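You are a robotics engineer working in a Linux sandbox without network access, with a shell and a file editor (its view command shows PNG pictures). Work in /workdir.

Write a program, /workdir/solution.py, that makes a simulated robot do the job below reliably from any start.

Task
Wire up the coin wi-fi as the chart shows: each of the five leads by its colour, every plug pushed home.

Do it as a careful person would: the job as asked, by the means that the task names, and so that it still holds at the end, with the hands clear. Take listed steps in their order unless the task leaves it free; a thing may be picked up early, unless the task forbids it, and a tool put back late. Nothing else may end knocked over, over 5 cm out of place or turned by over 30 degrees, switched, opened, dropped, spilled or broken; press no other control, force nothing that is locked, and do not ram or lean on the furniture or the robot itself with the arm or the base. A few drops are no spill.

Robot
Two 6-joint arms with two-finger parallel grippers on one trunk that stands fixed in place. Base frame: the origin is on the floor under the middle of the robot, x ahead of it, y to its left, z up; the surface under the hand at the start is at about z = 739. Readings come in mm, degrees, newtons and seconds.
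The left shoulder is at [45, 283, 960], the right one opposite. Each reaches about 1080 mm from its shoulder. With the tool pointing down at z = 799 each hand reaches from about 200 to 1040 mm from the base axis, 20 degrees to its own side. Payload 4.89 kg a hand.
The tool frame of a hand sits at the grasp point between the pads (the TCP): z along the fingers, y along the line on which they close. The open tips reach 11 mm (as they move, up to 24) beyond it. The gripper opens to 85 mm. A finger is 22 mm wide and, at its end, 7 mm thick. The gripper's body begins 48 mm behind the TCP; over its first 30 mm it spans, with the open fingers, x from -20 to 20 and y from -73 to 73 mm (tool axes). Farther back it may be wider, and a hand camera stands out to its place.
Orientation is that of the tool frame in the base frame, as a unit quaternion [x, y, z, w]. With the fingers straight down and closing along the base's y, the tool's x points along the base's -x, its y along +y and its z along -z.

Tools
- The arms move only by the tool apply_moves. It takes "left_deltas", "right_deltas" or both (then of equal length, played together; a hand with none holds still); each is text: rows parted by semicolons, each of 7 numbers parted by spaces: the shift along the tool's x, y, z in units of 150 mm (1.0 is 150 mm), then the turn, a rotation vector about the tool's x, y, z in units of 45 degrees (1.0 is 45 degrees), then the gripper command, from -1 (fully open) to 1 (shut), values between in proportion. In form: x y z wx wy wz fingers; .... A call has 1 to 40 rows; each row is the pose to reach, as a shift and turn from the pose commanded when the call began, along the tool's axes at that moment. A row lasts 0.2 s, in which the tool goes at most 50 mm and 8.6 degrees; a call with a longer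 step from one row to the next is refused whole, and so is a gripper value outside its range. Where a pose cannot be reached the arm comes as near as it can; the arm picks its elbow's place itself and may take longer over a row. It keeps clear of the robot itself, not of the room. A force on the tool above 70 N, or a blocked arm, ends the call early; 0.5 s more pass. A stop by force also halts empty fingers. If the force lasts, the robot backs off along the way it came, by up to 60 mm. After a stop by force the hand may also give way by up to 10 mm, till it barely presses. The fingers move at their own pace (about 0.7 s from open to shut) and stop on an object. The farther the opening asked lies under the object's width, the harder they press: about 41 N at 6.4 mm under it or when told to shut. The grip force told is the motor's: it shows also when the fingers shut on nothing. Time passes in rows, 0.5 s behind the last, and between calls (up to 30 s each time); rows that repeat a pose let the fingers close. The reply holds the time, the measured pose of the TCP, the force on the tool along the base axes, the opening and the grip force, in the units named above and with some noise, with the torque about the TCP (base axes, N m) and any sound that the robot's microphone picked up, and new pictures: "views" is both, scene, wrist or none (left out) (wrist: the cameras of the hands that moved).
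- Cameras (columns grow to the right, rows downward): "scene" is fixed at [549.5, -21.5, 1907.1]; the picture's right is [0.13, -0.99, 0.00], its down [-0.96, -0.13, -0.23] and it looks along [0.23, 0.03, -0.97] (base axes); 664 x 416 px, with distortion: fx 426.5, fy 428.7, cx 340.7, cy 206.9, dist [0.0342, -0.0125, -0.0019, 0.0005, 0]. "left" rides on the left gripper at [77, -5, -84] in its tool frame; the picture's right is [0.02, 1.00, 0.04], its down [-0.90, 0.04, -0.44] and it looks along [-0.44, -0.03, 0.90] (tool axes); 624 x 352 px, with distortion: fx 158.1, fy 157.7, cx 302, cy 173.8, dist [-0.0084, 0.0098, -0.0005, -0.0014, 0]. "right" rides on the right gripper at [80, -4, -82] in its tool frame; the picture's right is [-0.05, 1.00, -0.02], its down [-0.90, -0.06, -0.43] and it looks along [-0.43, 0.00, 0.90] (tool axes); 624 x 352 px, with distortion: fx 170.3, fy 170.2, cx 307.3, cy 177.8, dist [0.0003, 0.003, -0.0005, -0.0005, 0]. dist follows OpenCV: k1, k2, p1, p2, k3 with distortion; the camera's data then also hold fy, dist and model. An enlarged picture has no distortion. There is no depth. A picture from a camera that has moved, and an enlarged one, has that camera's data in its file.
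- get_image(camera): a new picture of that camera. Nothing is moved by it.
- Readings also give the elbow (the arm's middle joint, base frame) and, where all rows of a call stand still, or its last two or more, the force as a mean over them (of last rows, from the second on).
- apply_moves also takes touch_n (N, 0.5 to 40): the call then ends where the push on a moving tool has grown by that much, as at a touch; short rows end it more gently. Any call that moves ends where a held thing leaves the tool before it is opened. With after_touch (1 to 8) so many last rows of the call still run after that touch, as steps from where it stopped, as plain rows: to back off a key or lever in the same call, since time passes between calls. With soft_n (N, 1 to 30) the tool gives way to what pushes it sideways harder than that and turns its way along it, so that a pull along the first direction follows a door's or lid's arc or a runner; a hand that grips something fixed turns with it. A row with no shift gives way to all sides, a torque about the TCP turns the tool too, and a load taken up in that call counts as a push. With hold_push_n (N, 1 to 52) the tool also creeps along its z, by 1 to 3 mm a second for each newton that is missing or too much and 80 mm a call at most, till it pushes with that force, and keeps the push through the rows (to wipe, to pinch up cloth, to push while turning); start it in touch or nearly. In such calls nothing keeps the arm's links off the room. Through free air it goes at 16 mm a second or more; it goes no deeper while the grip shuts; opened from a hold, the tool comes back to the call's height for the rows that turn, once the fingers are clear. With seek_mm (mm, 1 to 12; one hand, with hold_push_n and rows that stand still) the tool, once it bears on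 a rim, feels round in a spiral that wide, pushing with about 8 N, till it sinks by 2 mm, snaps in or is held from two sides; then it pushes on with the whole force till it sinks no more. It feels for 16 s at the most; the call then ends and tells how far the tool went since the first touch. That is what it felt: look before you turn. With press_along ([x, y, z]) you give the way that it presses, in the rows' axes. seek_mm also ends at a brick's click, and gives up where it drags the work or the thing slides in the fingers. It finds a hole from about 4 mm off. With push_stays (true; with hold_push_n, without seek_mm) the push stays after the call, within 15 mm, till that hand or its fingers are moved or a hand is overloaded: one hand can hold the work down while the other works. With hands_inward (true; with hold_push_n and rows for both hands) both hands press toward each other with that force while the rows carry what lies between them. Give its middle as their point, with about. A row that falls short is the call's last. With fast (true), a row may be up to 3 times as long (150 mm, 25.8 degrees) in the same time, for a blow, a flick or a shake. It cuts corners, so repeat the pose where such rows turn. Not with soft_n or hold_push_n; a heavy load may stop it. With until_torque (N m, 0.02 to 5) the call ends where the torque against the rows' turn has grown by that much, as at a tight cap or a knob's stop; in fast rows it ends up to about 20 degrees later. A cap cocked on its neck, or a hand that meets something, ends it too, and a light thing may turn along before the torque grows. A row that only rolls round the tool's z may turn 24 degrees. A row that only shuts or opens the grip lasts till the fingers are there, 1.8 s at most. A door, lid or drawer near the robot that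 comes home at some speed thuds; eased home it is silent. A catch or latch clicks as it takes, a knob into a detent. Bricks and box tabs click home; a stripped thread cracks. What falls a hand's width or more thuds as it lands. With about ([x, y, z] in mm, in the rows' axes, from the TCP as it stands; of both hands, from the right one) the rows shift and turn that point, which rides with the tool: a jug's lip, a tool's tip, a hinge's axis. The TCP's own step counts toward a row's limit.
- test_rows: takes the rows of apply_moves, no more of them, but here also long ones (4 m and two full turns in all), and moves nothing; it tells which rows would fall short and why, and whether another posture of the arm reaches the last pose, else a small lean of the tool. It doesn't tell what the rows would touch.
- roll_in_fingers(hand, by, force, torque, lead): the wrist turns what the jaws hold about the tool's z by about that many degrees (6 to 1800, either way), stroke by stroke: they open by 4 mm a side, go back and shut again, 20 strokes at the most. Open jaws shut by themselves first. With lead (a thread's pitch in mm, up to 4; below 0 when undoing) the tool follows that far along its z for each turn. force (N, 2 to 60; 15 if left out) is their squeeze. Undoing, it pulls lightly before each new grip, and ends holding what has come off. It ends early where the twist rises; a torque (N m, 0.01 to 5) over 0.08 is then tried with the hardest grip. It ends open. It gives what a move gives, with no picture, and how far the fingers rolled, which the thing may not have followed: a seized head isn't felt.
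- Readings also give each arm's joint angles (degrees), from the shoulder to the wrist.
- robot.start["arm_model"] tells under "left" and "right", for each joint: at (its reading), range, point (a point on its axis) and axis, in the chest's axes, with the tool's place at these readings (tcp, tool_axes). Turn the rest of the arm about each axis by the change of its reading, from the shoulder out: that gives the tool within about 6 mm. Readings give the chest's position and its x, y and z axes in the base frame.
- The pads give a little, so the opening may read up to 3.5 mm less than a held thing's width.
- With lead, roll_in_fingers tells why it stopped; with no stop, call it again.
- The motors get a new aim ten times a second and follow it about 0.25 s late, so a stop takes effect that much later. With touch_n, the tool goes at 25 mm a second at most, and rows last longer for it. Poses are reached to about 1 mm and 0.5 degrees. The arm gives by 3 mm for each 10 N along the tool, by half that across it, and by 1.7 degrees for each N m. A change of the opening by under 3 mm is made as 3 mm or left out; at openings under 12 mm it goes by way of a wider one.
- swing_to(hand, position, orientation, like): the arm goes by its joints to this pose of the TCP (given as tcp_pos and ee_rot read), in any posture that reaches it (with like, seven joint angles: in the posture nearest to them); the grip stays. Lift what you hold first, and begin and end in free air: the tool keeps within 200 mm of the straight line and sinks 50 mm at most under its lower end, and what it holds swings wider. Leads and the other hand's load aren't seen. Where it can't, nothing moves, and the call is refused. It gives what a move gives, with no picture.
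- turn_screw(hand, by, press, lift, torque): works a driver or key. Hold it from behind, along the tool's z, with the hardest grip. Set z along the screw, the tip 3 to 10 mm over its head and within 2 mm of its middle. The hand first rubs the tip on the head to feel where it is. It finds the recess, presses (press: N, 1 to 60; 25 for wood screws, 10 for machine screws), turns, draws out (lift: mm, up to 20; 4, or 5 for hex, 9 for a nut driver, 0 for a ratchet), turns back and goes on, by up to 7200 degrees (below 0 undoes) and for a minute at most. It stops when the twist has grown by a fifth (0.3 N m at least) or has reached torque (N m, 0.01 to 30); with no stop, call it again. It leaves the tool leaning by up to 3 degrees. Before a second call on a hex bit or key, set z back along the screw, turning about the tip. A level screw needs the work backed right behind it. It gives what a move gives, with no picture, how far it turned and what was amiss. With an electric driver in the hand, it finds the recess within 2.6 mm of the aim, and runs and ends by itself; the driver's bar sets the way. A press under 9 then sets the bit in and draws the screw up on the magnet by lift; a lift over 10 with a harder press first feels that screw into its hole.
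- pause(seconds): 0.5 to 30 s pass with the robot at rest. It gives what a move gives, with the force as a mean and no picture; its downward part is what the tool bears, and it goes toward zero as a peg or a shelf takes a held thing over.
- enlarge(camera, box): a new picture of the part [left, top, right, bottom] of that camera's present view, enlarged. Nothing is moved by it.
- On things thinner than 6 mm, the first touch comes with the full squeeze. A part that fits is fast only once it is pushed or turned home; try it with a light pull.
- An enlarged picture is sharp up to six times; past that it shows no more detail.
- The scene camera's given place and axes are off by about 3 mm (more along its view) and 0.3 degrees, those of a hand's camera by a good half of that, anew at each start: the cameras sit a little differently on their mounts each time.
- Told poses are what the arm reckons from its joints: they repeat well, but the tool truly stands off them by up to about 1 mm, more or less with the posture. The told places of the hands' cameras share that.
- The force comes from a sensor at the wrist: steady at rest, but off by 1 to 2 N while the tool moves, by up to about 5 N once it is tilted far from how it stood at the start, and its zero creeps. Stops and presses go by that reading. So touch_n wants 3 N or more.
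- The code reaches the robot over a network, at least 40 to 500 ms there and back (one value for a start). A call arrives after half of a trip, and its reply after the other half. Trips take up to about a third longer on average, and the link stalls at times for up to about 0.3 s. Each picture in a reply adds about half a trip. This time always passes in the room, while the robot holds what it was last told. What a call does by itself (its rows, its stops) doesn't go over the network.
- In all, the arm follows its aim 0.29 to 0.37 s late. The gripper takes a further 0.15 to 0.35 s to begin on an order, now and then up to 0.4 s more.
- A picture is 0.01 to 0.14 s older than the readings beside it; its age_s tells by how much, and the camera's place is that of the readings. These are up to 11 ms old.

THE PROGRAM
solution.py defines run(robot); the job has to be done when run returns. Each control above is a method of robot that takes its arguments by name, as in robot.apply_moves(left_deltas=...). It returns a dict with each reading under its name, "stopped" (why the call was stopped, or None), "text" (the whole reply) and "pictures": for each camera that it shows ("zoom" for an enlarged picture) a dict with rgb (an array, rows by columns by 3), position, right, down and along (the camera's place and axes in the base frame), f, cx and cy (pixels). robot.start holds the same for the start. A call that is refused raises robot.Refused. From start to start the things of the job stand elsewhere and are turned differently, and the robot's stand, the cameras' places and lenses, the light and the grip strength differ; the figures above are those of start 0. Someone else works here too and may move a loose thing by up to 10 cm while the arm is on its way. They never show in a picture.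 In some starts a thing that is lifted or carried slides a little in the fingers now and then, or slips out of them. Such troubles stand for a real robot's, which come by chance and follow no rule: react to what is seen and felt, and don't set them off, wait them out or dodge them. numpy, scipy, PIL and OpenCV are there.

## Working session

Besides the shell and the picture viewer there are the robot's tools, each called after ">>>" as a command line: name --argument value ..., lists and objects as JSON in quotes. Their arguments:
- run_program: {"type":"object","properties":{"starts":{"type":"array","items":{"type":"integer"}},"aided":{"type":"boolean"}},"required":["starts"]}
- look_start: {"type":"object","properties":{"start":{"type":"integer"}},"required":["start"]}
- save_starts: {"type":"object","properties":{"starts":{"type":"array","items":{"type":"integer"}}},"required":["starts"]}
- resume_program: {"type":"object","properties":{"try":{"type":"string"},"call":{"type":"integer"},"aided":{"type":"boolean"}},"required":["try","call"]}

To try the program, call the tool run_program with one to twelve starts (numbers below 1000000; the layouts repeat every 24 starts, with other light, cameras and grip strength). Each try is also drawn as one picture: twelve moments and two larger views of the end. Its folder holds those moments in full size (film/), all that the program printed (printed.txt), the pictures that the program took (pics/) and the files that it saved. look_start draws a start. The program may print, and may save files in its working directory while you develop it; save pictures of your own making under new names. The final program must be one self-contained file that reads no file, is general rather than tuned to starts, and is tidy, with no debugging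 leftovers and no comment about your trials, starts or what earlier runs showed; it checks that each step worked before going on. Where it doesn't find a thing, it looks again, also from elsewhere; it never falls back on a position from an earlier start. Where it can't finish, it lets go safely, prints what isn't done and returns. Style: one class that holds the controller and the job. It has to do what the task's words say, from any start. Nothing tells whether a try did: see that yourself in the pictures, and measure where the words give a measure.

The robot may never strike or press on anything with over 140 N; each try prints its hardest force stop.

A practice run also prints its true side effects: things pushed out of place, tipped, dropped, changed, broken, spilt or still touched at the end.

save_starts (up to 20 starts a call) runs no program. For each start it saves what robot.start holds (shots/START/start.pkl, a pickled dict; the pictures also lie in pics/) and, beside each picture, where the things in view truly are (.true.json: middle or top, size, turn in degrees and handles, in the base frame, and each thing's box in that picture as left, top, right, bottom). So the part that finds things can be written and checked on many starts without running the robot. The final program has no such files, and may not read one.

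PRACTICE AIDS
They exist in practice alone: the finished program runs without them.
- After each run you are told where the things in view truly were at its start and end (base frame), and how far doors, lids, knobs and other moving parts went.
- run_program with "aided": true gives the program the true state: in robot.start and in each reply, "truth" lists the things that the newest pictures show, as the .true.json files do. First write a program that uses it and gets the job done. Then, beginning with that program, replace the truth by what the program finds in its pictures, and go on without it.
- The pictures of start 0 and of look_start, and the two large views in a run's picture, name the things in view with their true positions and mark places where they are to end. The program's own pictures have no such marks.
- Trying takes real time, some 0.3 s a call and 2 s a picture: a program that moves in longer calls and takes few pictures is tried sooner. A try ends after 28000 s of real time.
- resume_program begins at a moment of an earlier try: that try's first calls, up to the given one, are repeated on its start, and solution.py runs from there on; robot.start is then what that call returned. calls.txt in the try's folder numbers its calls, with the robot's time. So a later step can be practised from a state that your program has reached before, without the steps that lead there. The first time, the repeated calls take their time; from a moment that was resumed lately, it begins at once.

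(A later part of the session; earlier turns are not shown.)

```bash
cd /workdir && wc -l vis.py job.py dev.py && cat vis.py
```

```text
  399 vis.py
  695 job.py
   84 dev.py
 1178 total
import cv2
import numpy as np
from numpy.lib.stride_tricks import sliding_window_view
from scipy.optimize import least_squares, minimize
from scipy.spatial.transform import Rotation
from types import SimpleNamespace as Record

UNITS = {
    "modem": (270, 400, 100, 85),
    "power": (100, 250, 110, 89),
    "timer": (-80, 80, 90, 168),
    "aerial": (-210, -100, 100, 85),
}
CHART = {
    "red": (360, 225),
    "orange": (125, -130),
    "yellow": (310, 50),
    "green": (-50, -180),
    "black": (175, 0),
}
COLOURS = tuple(CHART)
SOCKET_Z = 45.0
BARREL = Record(width=12.0, length=28.5, nose=9.5, flat=False)
LAN = Record(width=15.0, length=28.0, nose=12.5, flat=True)
KIND = {"red": BARREL, "orange": BARREL, "yellow": LAN, "green": LAN, "black": BARREL}
RELIEF = 10.5
CHROMA = np.array([[1.15, 0.75], [0.62, 1.3], [0.24, 1.5], [-0.65, 0.28]])
TINTS = np.array([0.08, 0.42, 0.72])
TOP = (-285, 100, -480, 640)
AHEAD, LEFT, UP = np.eye(3)


def turn(yaw=0.0, pitch=0.0, roll=0.0):
    """Axes of a thing that points along x, turned left by yaw, raised by pitch and rolled (degrees)."""
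    return Rotation.from_euler("ZYX", [yaw, -pitch, roll], degrees=True).as_matrix()


def ramp(value, zero, one):
    return np.clip((value - zero) / (one - zero), 0, 1)


def grid(*axes):
    return np.stack(np.meshgrid(*axes, indexing="ij"), -1).astype(float)


def make_view(picture, origin=(0, 0, 0), axes=np.eye(3)):
    """A picture with its camera, told in the frame that has this origin and these axes."""
    return Record(
        rgb=picture["rgb"],
        eye=(picture["position"] - np.asarray(origin)) @ axes,
        axes=axes.T @ np.c_[picture["right"], picture["down"], picture["along"]],
        f=np.array([picture["f"], picture.get("fy", picture["f"])]),
        centre=np.array([picture["cx"], picture["cy"]]),
        dist=picture.get("dist"),
        rows=len(picture["rgb"]),
    )


def project(view, points):
    local = (np.asarray(points, float) - view.eye) @ view.axes
    xy = local[..., :2] / np.maximum(local[..., 2:], 1.0)
    if view.dist is not None:
        r2 = np.minimum((xy * xy).sum(-1, keepdims=True), 4.0)
        xy = xy * (1 + view.dist[0] * r2 + view.dist[1] * r2 * r2)
    return xy * view.f + view.centre


def on_level(view, pixels, z):
    """Where the rays through these pixels meet the level z."""
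    xy = (np.asarray(pixels, float) - view.centre) / view.f
    ray = np.concatenate([xy, np.ones_like(xy[..., :1])], -1) @ view.axes.T
    return view.eye + ray * (z - view.eye[2]) / np.minimum(ray[..., 2:], -1e-3)


def sample(image, pixels, outside=0.0):
    """Bilinear values of a float image at pixels[..., 2]."""
    at = pixels.astype(np.float32)
    at = at if at.ndim == 3 else at.reshape(1, -1, 2)
    values = cv2.remap(image, at, None, cv2.INTER_LINEAR, borderValue=(outside,) * 4)
    return values.reshape(pixels.shape[:-1] + image.shape[2:])


def fill_hull(image, pixels, value):
    hull = cv2.convexHull(np.clip(pixels.reshape(-1, 2), -2e4, 2e4).round().astype(np.int32))
    cv2.fillConvexPoly(image, hull, value)


def find_row(view, table_z):
    """Place and yaw of the row of units in an overview, and how well they match (0 to 1)."""
    rgb = cv2.GaussianBlur(view.rgb.astype(np.float32), (0, 0), 0.8) + 4
    r, g, b = np.moveaxis(rgb, 2, 0)
    peak = rgb.max(2)
    light = rgb.mean(2) / np.percentile(rgb.mean(2), 97)
    plain = ramp(rgb.min(2) / peak, 0.64, 0.79)
    looks = {
        "modem": plain * ramp(light, 0.55, 0.8),
        "power": ramp(light, 0.42, 0.25),
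        "timer": ramp((b - r) / peak, 0.3, 0.55) * ramp((b - g) / peak, 0, 0.1) * ramp(peak, 45, 75),
        "aerial": plain * ramp(abs(light - 0.5), 0.3, 0.1),
    }
    shapes = []
    for name, (y0, y1, depth, height) in UNITS.items():
        along = np.linspace(y0 + 4, y1 - 4, 12)
        top = grid(np.linspace(4, depth - 4, 8), along, [height]).reshape(-1, 3)
        around = np.r_[grid([depth + 5], along, [height]), grid([-8], along, [0])].reshape(-1, 3)
        shapes.append((looks[name].astype(np.float32), top, around, 0.4 if name == "timer" else 0.2))

    def misfit(pose):
        axes, origin = turn(pose[2]), np.r_[pose[:2], table_z]
        return -sum(weight * (sample(look, project(view, top @ axes.T + origin)).mean()
                              - 0.5 * sample(look, project(view, around @ axes.T + origin)).mean())
                    for look, top, around, weight in shapes)

    blue = cv2.morphologyEx((looks["timer"] > 0.5).astype(np.uint8), cv2.MORPH_OPEN, np.ones((3, 3)))
    _, _, stats, middles = cv2.connectedComponentsWithStats(blue)
    guesses = [np.r_[(on_level(view, middle, table_z + 140) - back * turn(yaw)[:, 0])[:2], yaw]
               for middle, area in zip(middles[1:], stats[1:, 4]) if area > 300
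               for yaw in range(-60, 61, 6) for back in (10, 30, 50)]
    steps = np.r_[np.zeros((1, 3)), np.diag([10, 10, 3])]
    fits = [minimize(misfit, guess, method="Nelder-Mead",
                     options={"initial_simplex": guess + steps, "xatol": 0.1, "fatol": 1e-4})
            for guess in sorted(guesses, key=misfit)[:3]]
    best = min(fits, key=lambda fit: fit.fun, default=None)
    return (None, 0.0) if best is None else (best.x, -best.fun)


def find_sockets(view):
    """(y, pixel) of the empty sockets that the view shows, searched round where they should be."""
    step, reach = 0.25, 24
    grey = view.rgb.astype(np.float32).max(2)
    y, z = np.moveaxis(grid(*[np.arange(-9, 9.1, step)] * 2), 2, 0)
    found = []
    for colour, places in CHART.items():
        out = np.maximum(abs(y) - 6.4, abs(z) - 4.5) if KIND[colour].flat else np.hypot(y, z) - 3.2
        hole, rim = ramp(out, 0.2, -0.2), ramp(abs(out - 0.3), 0.55, 0.15)
        for place in places:
            dark_face = UNITS["power"][0] < place < UNITS["power"][1]
            pattern = cv2.GaussianBlur((rim if dark_face else -hole).astype(np.float32), (0, 0), 1.0)
            span = np.arange(-reach, reach, step)
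            face = grid([0], place + span, SOCKET_Z + span)[0]
            patch = sample(grey, project(view, face), -1.0)
            match = cv2.matchTemplate(patch, pattern, cv2.TM_CCOEFF_NORMED)
            half = len(pattern) // 2
            match[cv2.erode(patch, np.ones(pattern.shape))[half:-half, half:-half] < 0] = 0
            _, score, _, (column, row) = cv2.minMaxLoc(match)
            if score > (0.6 if dark_face else 0.8):
                found.append((place, project(view, face[row + half, column + half])))
    return found


def chroma(rgb):
    log = np.log(rgb + 6)
    return np.stack([log[..., 0] - log[..., 1], (log[..., 0] + log[..., 1]) / 2 - log[..., 2]], -1)


def bearing(offset):
    return np.degrees(np.arctan2(offset[..., 0], offset[..., 1]))


def seated(socket):
    """Points on the plug that sits in this socket."""
    return grid(np.arange(-39, 0, 6), [socket - 7, socket + 7], [SOCKET_Z - 6, SOCKET_Z + 6]).reshape(-1, 3)


def free_top(view, plugged):
    """Where the view shows the top, hidden neither by the units, their plugs nor the fingers."""
    spot = on_level(view, grid(*map(np.arange, view.rgb.shape[:2]))[..., ::-1], 0.0)
    top = ((spot[..., 0] > TOP[0]) & (spot[..., 0] < TOP[1])
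           & (spot[..., 1] > TOP[2]) & (spot[..., 1] < TOP[3])).astype(np.uint8)
    for y0, y1, depth, height in UNITS.values():
        fill_hull(top, project(view, np.r_[grid([-2, depth + 5], [y0 - 4, y1 + 4], [0, height + 3]),
                                           grid([8, depth + 5], [y0 - 12, y1 + 12], [0, 1])]), 0)
    for socket in plugged:
        fill_hull(top, project(view, grid([-38, 0], [socket - 10, socket + 10], [SOCKET_Z - 6, SOCKET_Z + 6])), 0)
    top[max(view.rows, 0):] = 0
    return top > 0


def read_colours(view, plugged):
    """Adds how each pixel differs from the wood round it, and the tint of the most vivid pixels near it:
    about 0 for red, 1 for pure yellow and more for green."""
    height, width = view.rgb.shape[:2]
    view.top = free_top(view, plugged)
    view.scale = np.linalg.norm(on_level(view, [width / 2, height / 2], 0.0) - view.eye) / view.f[0]
    rgb = cv2.GaussianBlur(view.rgb.astype(np.float32), (0, 0), 0.7)
    wood = np.median(rgb[view.top] if view.top.any() else rgb.reshape(-1, 3), 0)
    shrink = min(1.0, view.scale / 3)
    small = cv2.resize(np.where(view.top[..., None], rgb, wood), None, fx=shrink, fy=shrink,
                       interpolation=cv2.INTER_AREA)
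    around = cv2.medianBlur(small.round().astype(np.uint8), 21).astype(np.float32)
    around = cv2.resize(cv2.GaussianBlur(around, (0, 0), 1.5), (width, height))
    view.wood = chroma(wood)
    view.offset = chroma(rgb) - chroma(around)
    view.light = rgb.max(2) / (around.max(2) + 1)
    view.vivid = (np.linalg.norm(view.offset, axis=2) * ramp(view.light, 0.2, 0.35)
                  * ramp(abs(bearing(view.offset)), 150, 135))
    weight = (view.vivid ** 4 + 1e-9).astype(np.float32)[..., None]
    pure = cv2.GaussianBlur(np.concatenate([rgb * weight, weight], 2), (0, 0), max(0.6 / view.scale, 0.9))
    r, g, b = np.moveaxis(pure[..., :3] / pure[..., 3:], 2, 0)
    view.tint, view.clipped = (g - b) / np.maximum(r - b, 1e-3), ramp(r, 240, 252)
    return view


def learn_tints(views):
    """The tints of the red, the orange and the yellow lead, from views that together show all three."""
    values = np.concatenate([view.tint[view.top & (view.vivid > 0.4) & (view.light > 0.6) & (view.tint < 1.1)]
                             for view in views])
    shifts = np.arange(-0.2, 0.21, 0.01)
    counts = np.array([[(abs(values - tint - shift) < 0.06).sum() for tint in TINTS] for shift in shifts])
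    tints = TINTS + shifts[np.argmax(np.log(counts + 20).sum(1) - abs(shifts))]
    return np.array([np.percentile(np.r_[values[abs(values - tint) < 0.14], tint], 35) for tint in tints])


def disc(view, radius):
    return cv2.getStructuringElement(cv2.MORPH_ELLIPSE, (2 * int(0.5 + radius / view.scale) + 1,) * 2)


def segment(view, tints):
    """Adds view.leads: for each colour, how surely each pixel of the free top shows that lead (0 to 1)."""
    named = np.interp(view.tint, [*tints, 2.2], [0, 1, 2, 3]) - 0.25 * view.clipped
    glare = ramp(view.light, 1.05, 1.25)
    leads = []
    for k, (usual, least) in enumerate(zip(bearing(CHROMA - view.wood), (0.3, 0.19, 0.18, 0.36))):
        like = (np.rint(named) == k) * ramp(abs(bearing(view.offset) - usual) - 30 * ramp(view.light, 0.95, 1.05), 50, 35)
        vivid = view.vivid[view.top & (like > 0.5) & (view.vivid > 1.3 * least)]
        half = np.clip(0.5 * np.percentile(vivid, 60), least, 0.42) if len(vivid) > 30 else 0.4
        leads.append((ramp(view.vivid * (1 + glare) / half, 0.65, 1.35) * like).astype(np.float32))
    shine = (view.light > 1.0) * (1 - sum(leads))
    leads = [np.maximum(lead, shine * cv2.morphologyEx(lead, cv2.MORPH_CLOSE, disc(view, 2.5))) for lead in leads]
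    greyer, rest = -(view.offset @ view.wood) / (view.wood @ view.wood), ramp(sum(leads), 1, 0)
    core = (ramp(view.light, 0.7, 0.55) * ramp(greyer, 0.2, 0.45) * rest).astype(np.float32)
    leads.append(cv2.dilate(core, disc(view, 1.3)) * ramp(view.light, 0.78, 0.58) * rest)
    view.leads = [(mask * view.top).astype(np.float32) for mask in leads]
    return view


def plan_of(views, x0, x1, y0, y1, step):
    """The leads as seen from above, each cell taken from the view that has it nearest its middle."""
    cells = grid(np.arange(x0, x1, step), np.arange(y0, y1, step), [6.0])[:, :, 0]
    leads = np.zeros((len(COLOURS),) + cells.shape[:2], np.float32)
    best = np.zeros(cells.shape[:2])
    for view in views:
        pixels = project(view, cells)
        inside = np.minimum(pixels, np.array(view.rgb.shape[1::-1]) - 1 - pixels).min(2)
        take = (inside > best) & (sample(view.top.astype(np.float32), pixels) > 0.5)
        best[take] = inside[take]
        for layer, mask in zip(leads, view.leads):
            layer[take] = sample(mask, pixels)[take]
    return Record(cells=cells, step=step, leads=leads, seen=best > 0)


def find_plugs(plan, colour):
    """Lying plugs of this colour in a plan, best first. A plug's place is the middle of its body's front."""
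    kind, own = KIND[colour], plan.leads[COLOURS.index(colour)]
    others = np.minimum(plan.leads.sum(0) - own, 1)
    bare = 1 - np.minimum(own + others, 1)
    dense = cv2.GaussianBlur(own, (0, 0), 4 / plan.step)
    cells = np.nonzero(dense > max(0.2, np.sort(dense, None)[-1500]))
    half, yaws = int(38 / plan.step), np.arange(-180, 180, 7.5)
    span = grid(*[np.arange(-half, half + 1) * plan.step] * 2).reshape(-1, 2)
    a, b = np.transpose([span @ turn(yaw)[:2, :2] for yaw in yaws], (2, 1, 0))
    out = np.maximum(abs(a) - kind.length / 2, abs(b) - kind.width / 2)
    end = kind.length / 2 + (kind.nose if colour == "black" else 4)
    body, tail, side, ahead = [(part / part.sum(0)).astype(np.float32) for part in (
        ramp(out, 0.5, -1.0), (a < -kind.length / 2) & (a > -kind.length / 2 - 20) & (abs(b) < 2.4),
        (out > 3) & (out < 8) & (abs(b) > 7), (a > end) & (a < end + 10) & (abs(b) < 8))]
    own, others, bare = [sliding_window_view(np.pad(layer, half), (2 * half + 1,) * 2)[cells].reshape(-1, len(span))
                         for layer in (own, others, bare)]
    score = (own @ (0.7 * body + 0.3 * tail - 0.5 * side - 0.9 * ahead) - bare @ (0.5 * body + 0.1 * tail)
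             + others @ (0.3 * body + 0.1 * tail) * ramp(own @ body, 0.25, 0.5))
    plugs, middles = [], plan.cells[cells]
    while len(plugs) < 4 and score.max(initial=0) > 0.25:
        cell, k = np.unravel_index(score.argmax(), score.shape)
        axes = turn(yaws[k])
        plugs.append(Record(colour=colour, place=middles[cell] + axes[:, 0] * kind.length / 2, yaw=yaws[k],
                            score=score[cell, k]))
        local = (middles - middles[cell]) @ axes
        score[(abs(local[:, 0] + 5) < kind.length + 5) & (abs(local[:, 1]) < kind.width - 1)] = 0
    return plugs


def mark_noses(plan, plugs):
    """Adds the plugs' grey noses to their leads in the plan."""
    for plug in plugs:
        kind, local = KIND[plug.colour], (plan.cells - plug.place) @ turn(plug.yaw)
        nose = (local[..., 0] > 0) & (local[..., 0] < kind.nose) & (abs(local[..., 1]) < (6.5 if kind.flat else 3.5))
        if plug.score > 0.6:
            plan.leads[COLOURS.index("black")][nose] = 0
            plan.leads[COLOURS.index(plug.colour)][nose] = 1


def plug_parts(kind):
    """Corners of the two convex coloured parts, the body and the cord's sleeve, in the plug's axes."""
    ring = np.array([[0, np.cos(t), np.sin(t)] for t in np.arange(16) * np.pi / 8])
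    core = np.sign(ring.round(3)) * [0, kind.width / 2 - 1.8, 4.2] if kind.flat else ring * 4.2
    rounding = ((0.0, 0.1), (0.55, 1.25), (1.8, 1.8)) if kind.flat else ((0.0, 0.4), (0.4, 1.4), (1.4, 1.8))
    body = [core + ring * radius - AHEAD * x for depth, radius in rounding for x in (depth, kind.length - depth)]
    return np.concatenate(body), np.r_[ring * 3.8 - AHEAD * kind.length, ring * 2.9 - AHEAD * (kind.length + RELIEF)]


def outside_of(corners, pixels):
    """About how far (px) each pixel lies outside the convex hull of the corners; negative inside."""
    hull = corners[cv2.convexHull(corners.astype(np.float32), returnPoints=False)[:, 0]]
    edge = np.roll(hull, -1, 0) - hull
    normal = np.c_[edge[:, 1], -edge[:, 0]] / (np.linalg.norm(edge, axis=1, keepdims=True) + 1e-9)
    return (pixels @ normal.T - (hull * normal).sum(1)).max(-1)


def fit_lying(view, guess):
    """Fits the outline of a plug that lies on the top to a close view."""
    kind, own = KIND[guess.colour], view.leads[COLOURS.index(guess.colour)]
    parts = plug_parts(kind)
    trust = (view.top * (1 - 0.8 * np.clip(sum(view.leads) - own, 0, 1))).astype(np.float32)

    def outlines(change):
        return [project(view, part @ turn(guess.yaw + change[2]).T + guess.place + [*change[:2], 0]) for part in parts]

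    def outside(change, pixels):
        return np.minimum(*[outside_of(outline, pixels) for outline in outlines(change)]) * view.scale

    change = np.zeros(3)
    for soft, band in ((1.5, 5.0), (0.6, 2.5)):
        corners = np.concatenate(outlines(change))
        low, high = corners.min(0) - band / view.scale, corners.max(0) + band / view.scale
        pixels = grid(np.arange(low[0], high[0]), np.arange(low[1], high[1])).reshape(-1, 2)
        pixels = pixels[abs(outside(change, pixels)) < band]
        shown, weight = sample(own, pixels), sample(trust, pixels)
        change = least_squares(lambda c: weight * (0.5 - 0.5 * np.tanh(outside(c, pixels) / soft) - shown),
                               change, x_scale=[1, 1, 3], max_nfev=25, ftol=1e-4).x
    return Record(colour=guess.colour, place=guess.place + [*change[:2], 0], yaw=guess.yaw + change[2],
                  score=guess.score)


def fit_held(view, colour, held):
    """Fits the held plug's outline, in a view told in the tool frame, starting from how it was held before.
    A hold is the plug's front in the tool frame and the tool's tilt that makes the plug level."""
    kind = KIND[colour]
    rgb = cv2.GaussianBlur(view.rgb.astype(np.float32), (0, 0), 0.8)
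    wood = np.median(rgb[:len(rgb) // 5].reshape(-1, 3), 0)
    if colour == "black":
        own = ramp(np.log((rgb[..., :2].sum(2) + 6) / wood[:2].sum()), -0.1, -1.2)
    else:
        hue = np.radians(bearing(CHROMA[COLOURS.index(colour)] - chroma(wood)))
        offset = chroma(rgb) - chroma(wood)
        own = ramp(offset @ [np.sin(hue), np.cos(hue)] - 0.5 * abs(offset @ [np.cos(hue), -np.sin(hue)]), 0.1, 0.7)
    border = 400
    own = cv2.copyMakeBorder(own.astype(np.float32), *[border] * 4, cv2.BORDER_REPLICATE)
    body, sleeve = plug_parts(kind)
    cord = np.r_[sleeve[16:] * [1, 0.8, 0.8], sleeve[16:] * [1, 1.2, 1.2] - 6 * AHEAD]
    pads = grid([3 - kind.length, -4], [-12, 12], [-3, 3]).reshape(-1, 3)
    pivot, tilt = held.front - 18 * tool_axes(0, held.tilt)[0], held.tilt
    for turns, reach in ((np.arange(-27, 28, 3.0), 7.0), (np.arange(-3, 3.1, 0.75), 1.0)):
        scale = (pivot - view.eye) @ view.axes[:, 2] / view.f[0]
        margin, tried = int(reach / scale), []
        for level in tilt + turns:
            outlines = [project(view, (part + 18 * AHEAD) @ tool_axes(0, level) + pivot)
                        for part in (body, sleeve, cord, pads)]
            corners = np.concatenate(outlines[:2]).astype(int)
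            low, high = corners.min(0) - 8, corners.max(0) + 8
            pixels = grid(np.arange(low[1], high[1]), np.arange(low[0], high[0]))[..., ::-1]
            out = [outside_of(outline, pixels) * scale for outline in outlines]
            edge = np.minimum(out[0], out[1])
            pattern = (-edge * np.exp(-0.5 * (edge / 0.35) ** 2) * ramp(out[2], 0, 0.4)
                       * np.where(out[3] > 0, 1, 0 if colour == "black" else 0.25))
            inner, outer = np.maximum(pattern, 0), np.maximum(-pattern, 0)
            first, last = low + border - margin, high + border + margin
            match = cv2.matchTemplate(own[first[1]:last[1], first[0]:last[0]],
                                      (inner / inner.sum() - outer / outer.sum()).astype(np.float32), cv2.TM_CCORR)
            away = grid(*[np.arange(-margin, margin + 1) * scale] * 2) / [8, 5]
            _, score, _, at = cv2.minMaxLoc(match * np.exp(-0.5 * (away ** 2).sum(2)))
            tried.append((score * (1 - 0.006 * abs(level - held.tilt)), level, np.subtract(at, margin) * scale))
        score, tilt, shift = max(tried, key=lambda each: each[0])
        sight = (pivot - view.eye) / np.linalg.norm(pivot - view.eye)
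        shift = view.axes[:, :2] @ shift
        pivot = pivot + shift - sight * (shift @ sight)
    return Record(front=pivot + 18 * tool_axes(0, tilt)[0], tilt=tilt, score=score)


def read_plan(plan, layer, points):
    """Values of one of a plan's layers at points[..., 3] of the top."""
    return sample(layer, ((points - plan.cells[0, 0]) / plan.step)[..., 1::-1])


def trace_cord(plan, plug, length):
    """(point, yaw toward the plug) every 5 mm along the cord behind a plug, as far as the plan shows it."""
    own = cv2.GaussianBlur(plan.leads[COLOURS.index(plug.colour)], (0, 0), 1.2 / plan.step)
    yaw = plug.yaw
    point = plug.place - turn(yaw)[:, 0] * (KIND[plug.colour].length + RELIEF)
    bends, ahead, path = np.arange(-40, 41, 4), np.array([5, 8, 11, 15, 20]), []
    while len(path) * 5 < length:
        angles = np.radians(yaw + bends)
        back = -np.c_[np.cos(angles), np.sin(angles), 0 * angles]
        fit = read_plan(plan, own, point + back[:, None] * ahead[:, None]) @ (1 / ahead) / (1 / ahead).sum()
        best = np.argmax(fit - 0.002 * abs(bends))
        if fit[best] < 0.1:
            break
        yaw, point = yaw + bends[best], point + 5 * back[best]
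        path.append((point, yaw))
    return path
```

```bash
cd /workdir && sed -n 1,420p job.py
```

```text
SIDE = {"left": 1, "right": -1}
OTHER = {"left": "right", "right": "left"}
FINGER = 24.3
CORD = 335.0
TABLE_GUESS = 740.0
SOCKETS = {place: colour for colour, places in CHART.items() for place in places}
WALLS = np.concatenate([
    part.reshape(-1, 3) for y0, y1, depth, height in UNITS.values() for part in (
        grid([0], np.linspace(y0, y1, 24), np.linspace(0, height, 18)),
        grid(np.linspace(0, depth, 14), np.linspace(y0, y1, 24), [height]),
        grid(np.linspace(0, depth, 14), [y0, y1], np.linspace(0, height, 18)))])


def tool_axes(yaw=0.0, tilt=0.0):
    """Fingers down, closing across the direction yaw, their tips swung that way by tilt."""
    return turn(yaw, tilt) @ np.diag([-1.0, 1.0, -1.0])


def spare_reach(hand, position, axes):
    """How much farther (mm) the arm could stretch than this pose in the base frame asks."""
    wrist = position - 242 * axes[:, 2] - [60, 420 * SIDE[hand], 960]
    heading = np.arctan2(wrist[1], wrist[0]) + SIDE[hand] * np.arcsin(min(133 / np.hypot(*wrist[:2]), 1))
    along, across, _ = turn(np.degrees(heading)).T
    link = np.cross(axes[:, 2], across)
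    rest = wrist - 100 * link / np.linalg.norm(link)
    return 817 - np.hypot(rest @ along, rest[2])


def clearance(position, axes, opening, points):
    """About the least distance from the gripper, with its camera, to any of the points."""
    x, y, z = ((points - position) @ axes).T
    levels = [-98, -82, -80, -70, -45, -22, -15, 17, 20]
    half = opening / 2
    wide = np.interp(z, levels, [40, 40, 64 + half / 7, 64 + half / 7, 44 + half / 1.6, 32 + half,
                                 14 + half, 14 + half, 7 + half])
    thick = np.interp(z, levels, [38, 20, 20, 19, 15, 14, 11, 11, 11])
    return min(np.max([abs(x) - thick, abs(y) - wide, z - FINGER], 0).min(),
               np.max([abs(x + 42) - 11, abs(y) - 18, abs(z + 101) - 20], 0).min(),
               np.max([abs(x - 70) - 30, abs(y) - 24, abs(z + 100) - 21], 0).min())


def grasp_pose(point, yaw, tilt):
    """The tool pose whose fingers stand on the top, with the middle of their ends over the point."""
    axes = tool_axes(yaw, tilt)
    return np.r_[point[:2], 11 * np.sin(np.radians(abs(tilt)))] - FINGER * axes[:, 2], axes


def body_point(plug):
    """Where the fingers take a plug so that they stay clear of the unit when it is home."""
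    return plug.place - 16 * turn(plug.yaw)[:, 0]


def clutter(plan, layer, point, yaw, along, across):
    """Area (mm2) that a layer covers in two strips, one on each side of a line through the point."""
    side = np.arange(*across, 1.0)
    return read_plan(plan, layer, grid(np.arange(*along, 1.0), np.r_[side, -side], [0])[:, :, 0]
                     @ turn(yaw).T + point).sum()


def in_the_way(plan, plug, opening):
    """For each colour, the area of that lead that lies over the plug or where the fingers go."""
    kind = KIND[plug.colour]
    areas = []
    for colour, layer in zip(COLOURS, plan.leads):
        area = clutter(plan, layer, plug.place, plug.yaw, (-30, -3), (kind.width / 2 + 3, opening / 2 + 9))
        if colour != plug.colour:
            end = -2 if colour == "black" else kind.nose
            area += clutter(plan, layer, plug.place, plug.yaw, (-kind.length, end), (0.5, kind.width / 2 + 2))
        areas.append(area)
    return np.array(areas)


def gap_shown(view, socket):
    """How far from its unit a view from above shows the body of the socket's plug to end; 30 if it shows none."""
    sleeves = grid(np.arange(-42, -32), socket + np.arange(-5, 6), [SOCKET_Z])[:, :, 0]
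    shown = sample(view.leads[COLOURS.index(SOCKETS[socket])], project(view, sleeves)).mean(0)
    if shown.max() < 0.4:
        return 30.0
    ridge = grid(np.arange(-20, 4, 0.25), shown @ sleeves[0, :, 1] / shown.sum() + np.arange(-1.5, 2), [SOCKET_Z + 6])
    colour = np.log(sample(view.rgb.astype(np.float32), project(view, ridge[:, :, 0])).mean(1) + 12)
    change = np.linalg.norm(colour[6:] - colour[:-6], axis=1)
    return -ridge[3 + np.argmax(change > min(0.35, 0.9 * change.max())), 0, 0, 0]


def cord_between(first, second):
    """Points along a cord between two plugs, each given as (front, yaw), as seen from above."""
    backs = [-turn(yaw)[:2, 0] for _, yaw in (first, second)]
    ends = [np.asarray(front)[:2] + 39 * back for (front, _), back in zip((first, second), backs)]
    t = np.linspace(0, 1, 40)[:, None]
    for handle in range(20, 260, 10):
        curve = (ends[0] * (1 - t) ** 2 * (1 + 2 * t) + ends[1] * t ** 2 * (3 - 2 * t)
                 + 3 * handle * t * (1 - t) * (backs[0] * (1 - t) + backs[1] * t))
        if np.linalg.norm(np.diff(curve, axis=0), axis=1).sum() > CORD - 15:
            break
    return curve


def hindrance(plug, cord, sockets):
    """From 0 to 1, how far a plugged lead would keep the fingers from a loose plug."""
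    line = plug.place[:2] + np.outer(np.arange(-45, 11, 5), turn(plug.yaw)[:2, 0])
    gap = np.linalg.norm(line[:, None] - cord, axis=2).min()
    room = clearance(*grasp_pose(body_point(plug), plug.yaw, 22), 28, np.concatenate([seated(y) for y in sockets]))
    return max(ramp(gap, 40, 15), ramp(room, 12, 0))


def next_plug(plan, plugs, plugged):
    """The first of the order of plugs in which the leads get least in each other's way."""
    count = len(plugs)
    mates = {colour: [k for k in range(count) if plugs[k].colour == colour] for colour in COLOURS}
    costs = {}
    for lead, (colour, own) in enumerate(mates.items()):
        loose = [ramp(in_the_way(plan, plug, 26)[lead], 10, 40) for plug in plugs]
        for mask in range(1 << len(own)):
            done = [k for n, k in enumerate(own) if mask >> n & 1]
            sockets = [y for y in CHART[colour] if y in plugged] + [plugs[k].socket for k in done]
            left = [plugs[k] for k in own if k not in done]
            ends = [((0, y), 0) for y in sockets] + [(plug.place, plug.yaw) for plug in left]
            cost = np.zeros(count)
            if sockets and len(ends) == 2:
                cord = cord_between(*ends)
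                cost += [hindrance(plug, cord if plug.colour != colour else cord[:20], sockets) for plug in plugs]
            cost += np.multiply(loose, 0.5 if not done else 0.25 if left else 0.0)
            if not sockets and len(own) == 2:
                for k, other in (own, own[::-1]):
                    outward = np.sign(plugs[k].socket - plugs[other].socket)
                    span = (plugs[k].socket - plugs[other].place[1]) * outward
                    cost[k] += ramp(span, 30, -30) + 0.7 * ramp(span, 220, 330)
            costs[colour, sum(1 << k for k in done)] = cost
    masks = {colour: sum(1 << k for k in own) for colour, own in mates.items()}
    best = {(1 << count) - 1: (0.0, None)}
    for done in range((1 << count) - 2, -1, -1):
        cost = np.minimum(sum(costs[colour, done & mask] for colour, mask in masks.items()), 1.5)
        early = 1 + 0.03 * (count - bin(done).count("1"))
        best[done] = min((best[done | 1 << k][0] + early * (cost[k] + plugs[k].doubt)
                          + (early - 1) * -plugs[k].place[0] / 300, k) for k in range(count) if not done >> k & 1)
    return plugs[best[0][1]]


class Wiring:
    """Drives the two arms and wires the units. Places are told in the row's frame: its origin is on the
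    top under the timer's middle socket, x points into the units and y along them to the left."""

    def __init__(self, robot):
        self.robot = robot
        self.state = dict(robot.start)
        self.aim = {hand: self.measured(hand) for hand in SIDE}
        self.opening = {hand: 85.0 for hand in SIDE}
        self.cameras = {hand: make_view(robot.start["pictures"][hand], *self.aim[hand]) for hand in SIDE}
        self.frames = {name: (np.zeros(3), np.eye(3)) for name in ("left", "right", "scene")}
        self.parked = set()
        self.tints = None
        self.plan = None
        self.plugged = {}
        self.setbacks = []
        self.tows = dict.fromkeys(COLOURS, 0)

    # Moving

    def measured(self, hand):
        """The tool's pose in the base frame."""
        return (np.array(self.state[hand + "_tcp_pos"], float),
                Rotation.from_quat(self.state[hand + "_ee_rot"]).as_matrix())

    def pose(self, hand):
        origin, frame = self.frames[hand]
        position, axes = self.measured(hand)
        return (position - origin) @ frame, frame.T @ axes

    def in_base(self, hand, position, axes):
        origin, frame = self.frames[hand]
        return origin + frame @ position, frame @ axes

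    def reach(self, hand, position, axes):
        return spare_reach(hand, *self.in_base(hand, position, axes))

    def force(self, hand):
        return np.array(self.state[hand + "_ft_force"], float) @ self.frames[hand][1]

    def play(self, hand, rows, **options):
        fingers = 1 - 2 * self.opening[hand] / 85
        text = "; ".join(" ".join(f"{value:.5f}" for value in (*row, fingers)) for row in rows)
        reply = self.robot.apply_moves(**{hand + "_deltas": text}, **options)
        self.state = {**self.state, "heard": "", **reply}
        if reply["stopped"]:
            self.aim[hand] = self.measured(hand)
        return not reply["stopped"]

    def drive(self, hand, position, axes, step=40.0, rest=0, **options):
        """Moves the tool straight to a pose in the base frame; tells whether it got there unstopped."""
        start, start_axes = self.aim[hand]
        shift = (position - start) @ start_axes
        spin = Rotation.from_matrix(start_axes.T @ axes).as_rotvec(degrees=True)
        count = int(min(40 - rest, 1 + max(np.linalg.norm(shift) / step, np.linalg.norm(spin) / 7)))
        shares = np.minimum(np.arange(1, count + rest + 1) / count, 1)
        self.aim[hand] = position, axes
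        self.parked.discard(hand)
        if not self.play(hand, np.outer(shares, np.r_[shift / 150, spin / 45]), **options):
            return False
        if np.linalg.norm(shift) < 8 or np.linalg.norm(self.force(hand)) > 5:
            return True
        now, now_axes = self.measured(hand)
        arrived = np.linalg.norm(now - position) < 8
        share = 0.5 if arrived else 1.0
        lag = Rotation.from_matrix(axes.T @ now_axes).as_rotvec()
        self.aim[hand] = position + share * (now - position), axes @ Rotation.from_rotvec(share * lag).as_matrix()
        return arrived

    def go(self, hand, position, axes, **options):
        return self.drive(hand, *self.in_base(hand, position, axes), **options)

    def shift(self, hand, by, **options):
        position, axes = self.aim[hand]
        return self.drive(hand, position + self.frames[hand][1] @ by, axes, **options)

    def grip(self, hand, opening):
        self.opening[hand] = opening
        self.play(hand, np.zeros((1, 6)))
        return self.state[hand + "_grip_width"]

    def withdraw(self, hand):
        """Draws the empty fingers back along their length till they are above the leads. A cord that catches
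        on them is slackened first."""
        for _ in range(8):
            position, axes = self.pose(hand)
            if position[2] > 160 or self.go(hand, position - axes[:, 2] * (185 - position[2]), axes, step=5, touch_n=4):
                return
            slack = 15 * AHEAD * (clearance(position, axes, 40, WALLS) > 25) - UP * min(12, max(position[2] - 45, 0))
            self.shift(hand, slack, step=3, touch_n=6)

    def park(self, hand):
        if hand not in self.parked:
            self.withdraw(hand)
            self.drive(hand, np.array([350.0, 450 * SIDE[hand], 1050]), tool_axes())
            self.parked.add(hand)

    def touch_down(self, hand, position, axes):
        """Lowers the fingers along their length onto the top; tells how far above the pose they touched."""
        down = axes[:, 2] / -axes[2, 2]
        self.go(hand, position - 9 * down, axes, step=5, touch_n=5)
        if not self.state["stopped"]:
            self.go(hand, position + 7 * down, axes, step=1.2, touch_n=3)
        return self.pose(hand)[0][2] - position[2]

    # Looking

    def zoom(self, name, point, scale):
        """An enlarged view round a point, with about that many mm to a pixel."""
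        if name == "scene":
            camera = make_view(self.robot.start["pictures"]["scene"], *self.frames[name])
        else:
            position, axes = self.pose(name)
            mount = self.cameras[name]
            camera = Record(**{**vars(mount), "eye": position + axes @ mount.eye, "axes": axes @ mount.axes})
        size = np.array(camera.rgb.shape[1::-1])
        half = size / 2 * np.clip(scale * camera.f[0] / ((point - camera.eye) @ camera.axes[:, 2]), 1 / 6, 1)
        middle = np.clip(project(camera, point), half, size - half)
        reply = self.robot.enlarge(camera=name, box=[int(round(edge)) for edge in (*middle - half, *middle + half)])
        view = make_view(reply["pictures"]["zoom"], *self.frames[name])
        if name != "scene":
            view.rows = int(project(view, view.eye + axes @ [-60, 0, 100])[1])
        return view

    def look_at(self, hand, point, distance, slant, scale, off_axis):
        """Brings the hand's camera to see the point at that slant from the vertical; None if out of reach."""
        for more, nearer in ((0, 1.0), (0, 0.85), (8, 0.85), (16, 0.85), (24, 0.85)):
            axes = tool_axes(0, slant + more - off_axis)
            eye = point - distance * nearer * tool_axes(0, slant + more)[:, 2]
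            position = eye - axes @ self.cameras[hand].eye
            if self.reach(hand, position, axes) > 12 and clearance(position, axes, 85, WALLS) > 20:
                self.park(OTHER[hand])
                self.go(hand, position, axes, rest=2)
                return self.zoom(hand, point, scale)
        return None

    def overviews(self):
        """Pictures that should show the whole row: the scene camera's, then each hand's."""
        yield self.robot.get_image(camera="scene")["pictures"]["scene"]
        for hand, side in SIDE.items():
            self.parked.discard(hand)
            self.drive(hand, np.array([560.0, 150 * side - 50, 1200]), tool_axes(0, 15), rest=2)
            picture = self.robot.get_image(camera=hand)["pictures"][hand]
            self.park(hand)
            yield picture

    def locate_row(self):
        for picture in self.overviews():
            pose, score = find_row(make_view(picture), TABLE_GUESS)
            if score > 0.4:
                self.frames = dict.fromkeys(self.frames, (np.r_[pose[:2], TABLE_GUESS], turn(pose[2])))
                if self.measure_sockets(pose[2]):
                    return True
        return False

    def measure_sockets(self, yaw):
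        """Fits the row's frame to the sockets, for each hand as its own camera sees them."""
        origin, axes = self.frames["scene"]
        marks = []
        for k, (hand, side) in enumerate(SIDE.items()):
            for y in (335, 175, 0, -155)[::side][:3]:
                view = self.look_at(hand, np.array([0, y, SOCKET_Z]), 240, 55, 0.4, off_axis=26)
                marks += [(k, view, *found) for found in (find_sockets(view) if view else [])]
            self.park(hand)
        if len({y for _, _, y, _ in marks}) < 5:
            return False

        def misfit(fit):
            errors = [project(view, fit[3 * k:3 * k + 3] + turn(fit[6]) @ [0, y, SOCKET_Z]) - pixel
                      for k, view, y, pixel in marks]
            return np.concatenate(errors + [0.05 * (fit[:3] - fit[3:6])])

        fit = least_squares(misfit, np.zeros(7), loss="soft_l1")
        fit = least_squares(misfit, fit.x, loss="cauchy")
        if np.percentile(abs(fit.fun), 75) > 1.5:
            return False
        for name, shift in (("left", fit.x[:3]), ("right", fit.x[3:6]), ("scene", (fit.x[:3] + fit.x[3:6]) / 2)):
            self.frames[name] = origin + axes @ shift, turn(yaw + fit.x[6])
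        return True

    def hand_for(self, point):
        """The hand that is out already if it reaches well over the point, else the one that reaches best."""
        return max(SIDE, key=lambda hand: min(self.reach(hand, point + 380 * UP - 50 * AHEAD, tool_axes()), 60)
                   + 15 * (hand not in self.parked))

    def top_views(self, viewpoint):
        """Views that together show the top in front of the row, from one of three viewpoints."""
        if viewpoint == 1:
            for hand in SIDE:
                self.park(hand)
            return [self.zoom("scene", np.array([-120.0, y, 0]), 0.8) for y in (-260, -40, 180, 420)]
        places, slant = ((-190, 100, 390), 8) if viewpoint == 0 else ((-300, -50, 220, 480), 28)
        spots = [np.array([-125.0, y, 0]) for y in places][::1 if "left" in self.parked else -1]
        return [self.look_at(self.hand_for(spot), spot, 470, slant, 0.95, off_axis=8) for spot in spots]

    def ends_in(self, colour):
        return sum(socket in self.plugged for socket in CHART[colour])

    def loose_plugs(self, plan):
        """For each colour, what looks like a loose plug in the plan."""
        plugs = {colour: find_plugs(plan, colour) if self.ends_in(colour) < 2 else [] for colour in COLOURS}
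        mark_noses(plan, sum(plugs.values(), []))
        return plugs

    def survey(self, viewpoint):
        """The loose plugs, each with the socket that it is to go into."""
        views = [read_colours(view, self.plugged) for view in self.top_views(viewpoint) if view]
        if self.tints is None and views:
            self.tints = learn_tints(views)
        self.plan = plan_of([segment(view, self.tints) for view in views], -300, 90, *TOP[2:], 1.5)
        loose, plugs = self.loose_plugs(self.plan), []
        for colour, sockets in CHART.items():
            free = sorted(set(sockets) - set(self.plugged))
            found = sorted(loose[colour], key=lambda plug: 0.06 * self.failures(plug) - plug.score)[:len(free)]
            if len(found) == 2:
                left = sum(turn(plug.yaw)[:, 1] for plug in found) + [0, 0.3, 0]
                found.sort(key=lambda plug: plug.place @ left)
            elif found:
                free.sort(key=lambda y: abs(y - found[0].place[1]))
            for plug, socket in zip(found, free):
                plug.socket = socket
                plug.doubt = (2 * max(self.failures(plug) - 1, 0) + 5 * (len(found) < len(free))
                              + 10 * ramp(plug.score, 0.55, 0.3))
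                plugs.append(plug)
        return plugs

    def failures(self, plug):
        return sum(colour == plug.colour and np.linalg.norm(place - plug.place) < 25 for colour, place in self.setbacks)

    def look_closely(self, hand, plug):
        """The plug as the hand's camera finds it, and the plan round it; (None, None) if it isn't there."""
        middle = plug.place - 80 * turn(np.clip(plug.yaw, -75, 75))[:, 0]
        view = self.look_at(hand, middle, 330, 6, 0.72, off_axis=8)
        if view is None:
            return None, None
        segment(read_colours(view, self.plugged), self.tints)
        x, y = plug.place[:2]
        plan = plan_of([view], x - 220, x + 110, y - 220, y + 220, 1.0)
        found = [each for each in self.loose_plugs(plan)[plug.colour] if np.linalg.norm(each.place - plug.place) < 40]
        if not found:
            return None, None
        fit = fit_lying(view, max(found, key=lambda each: each.score - np.linalg.norm(each.place - plug.place) / 100))
        fit.socket = plug.socket
        return fit, plan

    # Handling

    def obstacles(self):
        return np.concatenate([WALLS] + [seated(y) for y in self.plugged])

    def home_pose(self, socket, held):
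        """The tool pose with the held plug home."""
        axes = tool_axes(0, held.tilt)
        return np.array([0, socket, SOCKET_Z]) - axes @ held.front, axes

    def plug_grasp(self, hand, plug):
        """(spare reach, pose, tilt) of the most upright grasp that can also bring the plug home, or None."""
        for tilt in (18, 22, 26, 30, 35):
            position, axes = grasp_pose(body_point(plug), plug.yaw, tilt)
            home = self.home_pose(plug.socket, Record(front=(plug.place - position) @ axes, tilt=tilt))
            spare = min(self.reach(hand, position, axes), self.reach(hand, *home))
            if (spare > 20 and abs(plug.yaw) < 110 and clearance(*home, 24, WALLS) > 4.5
                    and clearance(position, axes, 28, self.obstacles()) > 3):
                return Record(spare=spare, position=position, axes=axes, tilt=tilt)
        return None

    def pinch(self, hand, position, axes, opening):
        """Sets the fingers on the top and shuts them; gives their gap, or None if they met something else."""
        self.opening[hand] = opening
        self.go(hand, position - 130 * axes[:, 2], axes)
        self.go(hand, position - 70 * axes[:, 2], axes, step=20)
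        if self.touch_down(hand, position, axes) > 7:
            return None
        self.shift(hand, 0.8 * UP)
        return self.grip(hand, 0)

    def let_go(self, hand):
        self.grip(hand, min(self.state[hand + "_grip_width"] + 12, 85))
        self.withdraw(hand)

    def loops(self, plan):
        """The layer of the leads that are plugged in at both ends, through which the fingers must not sweep."""
```

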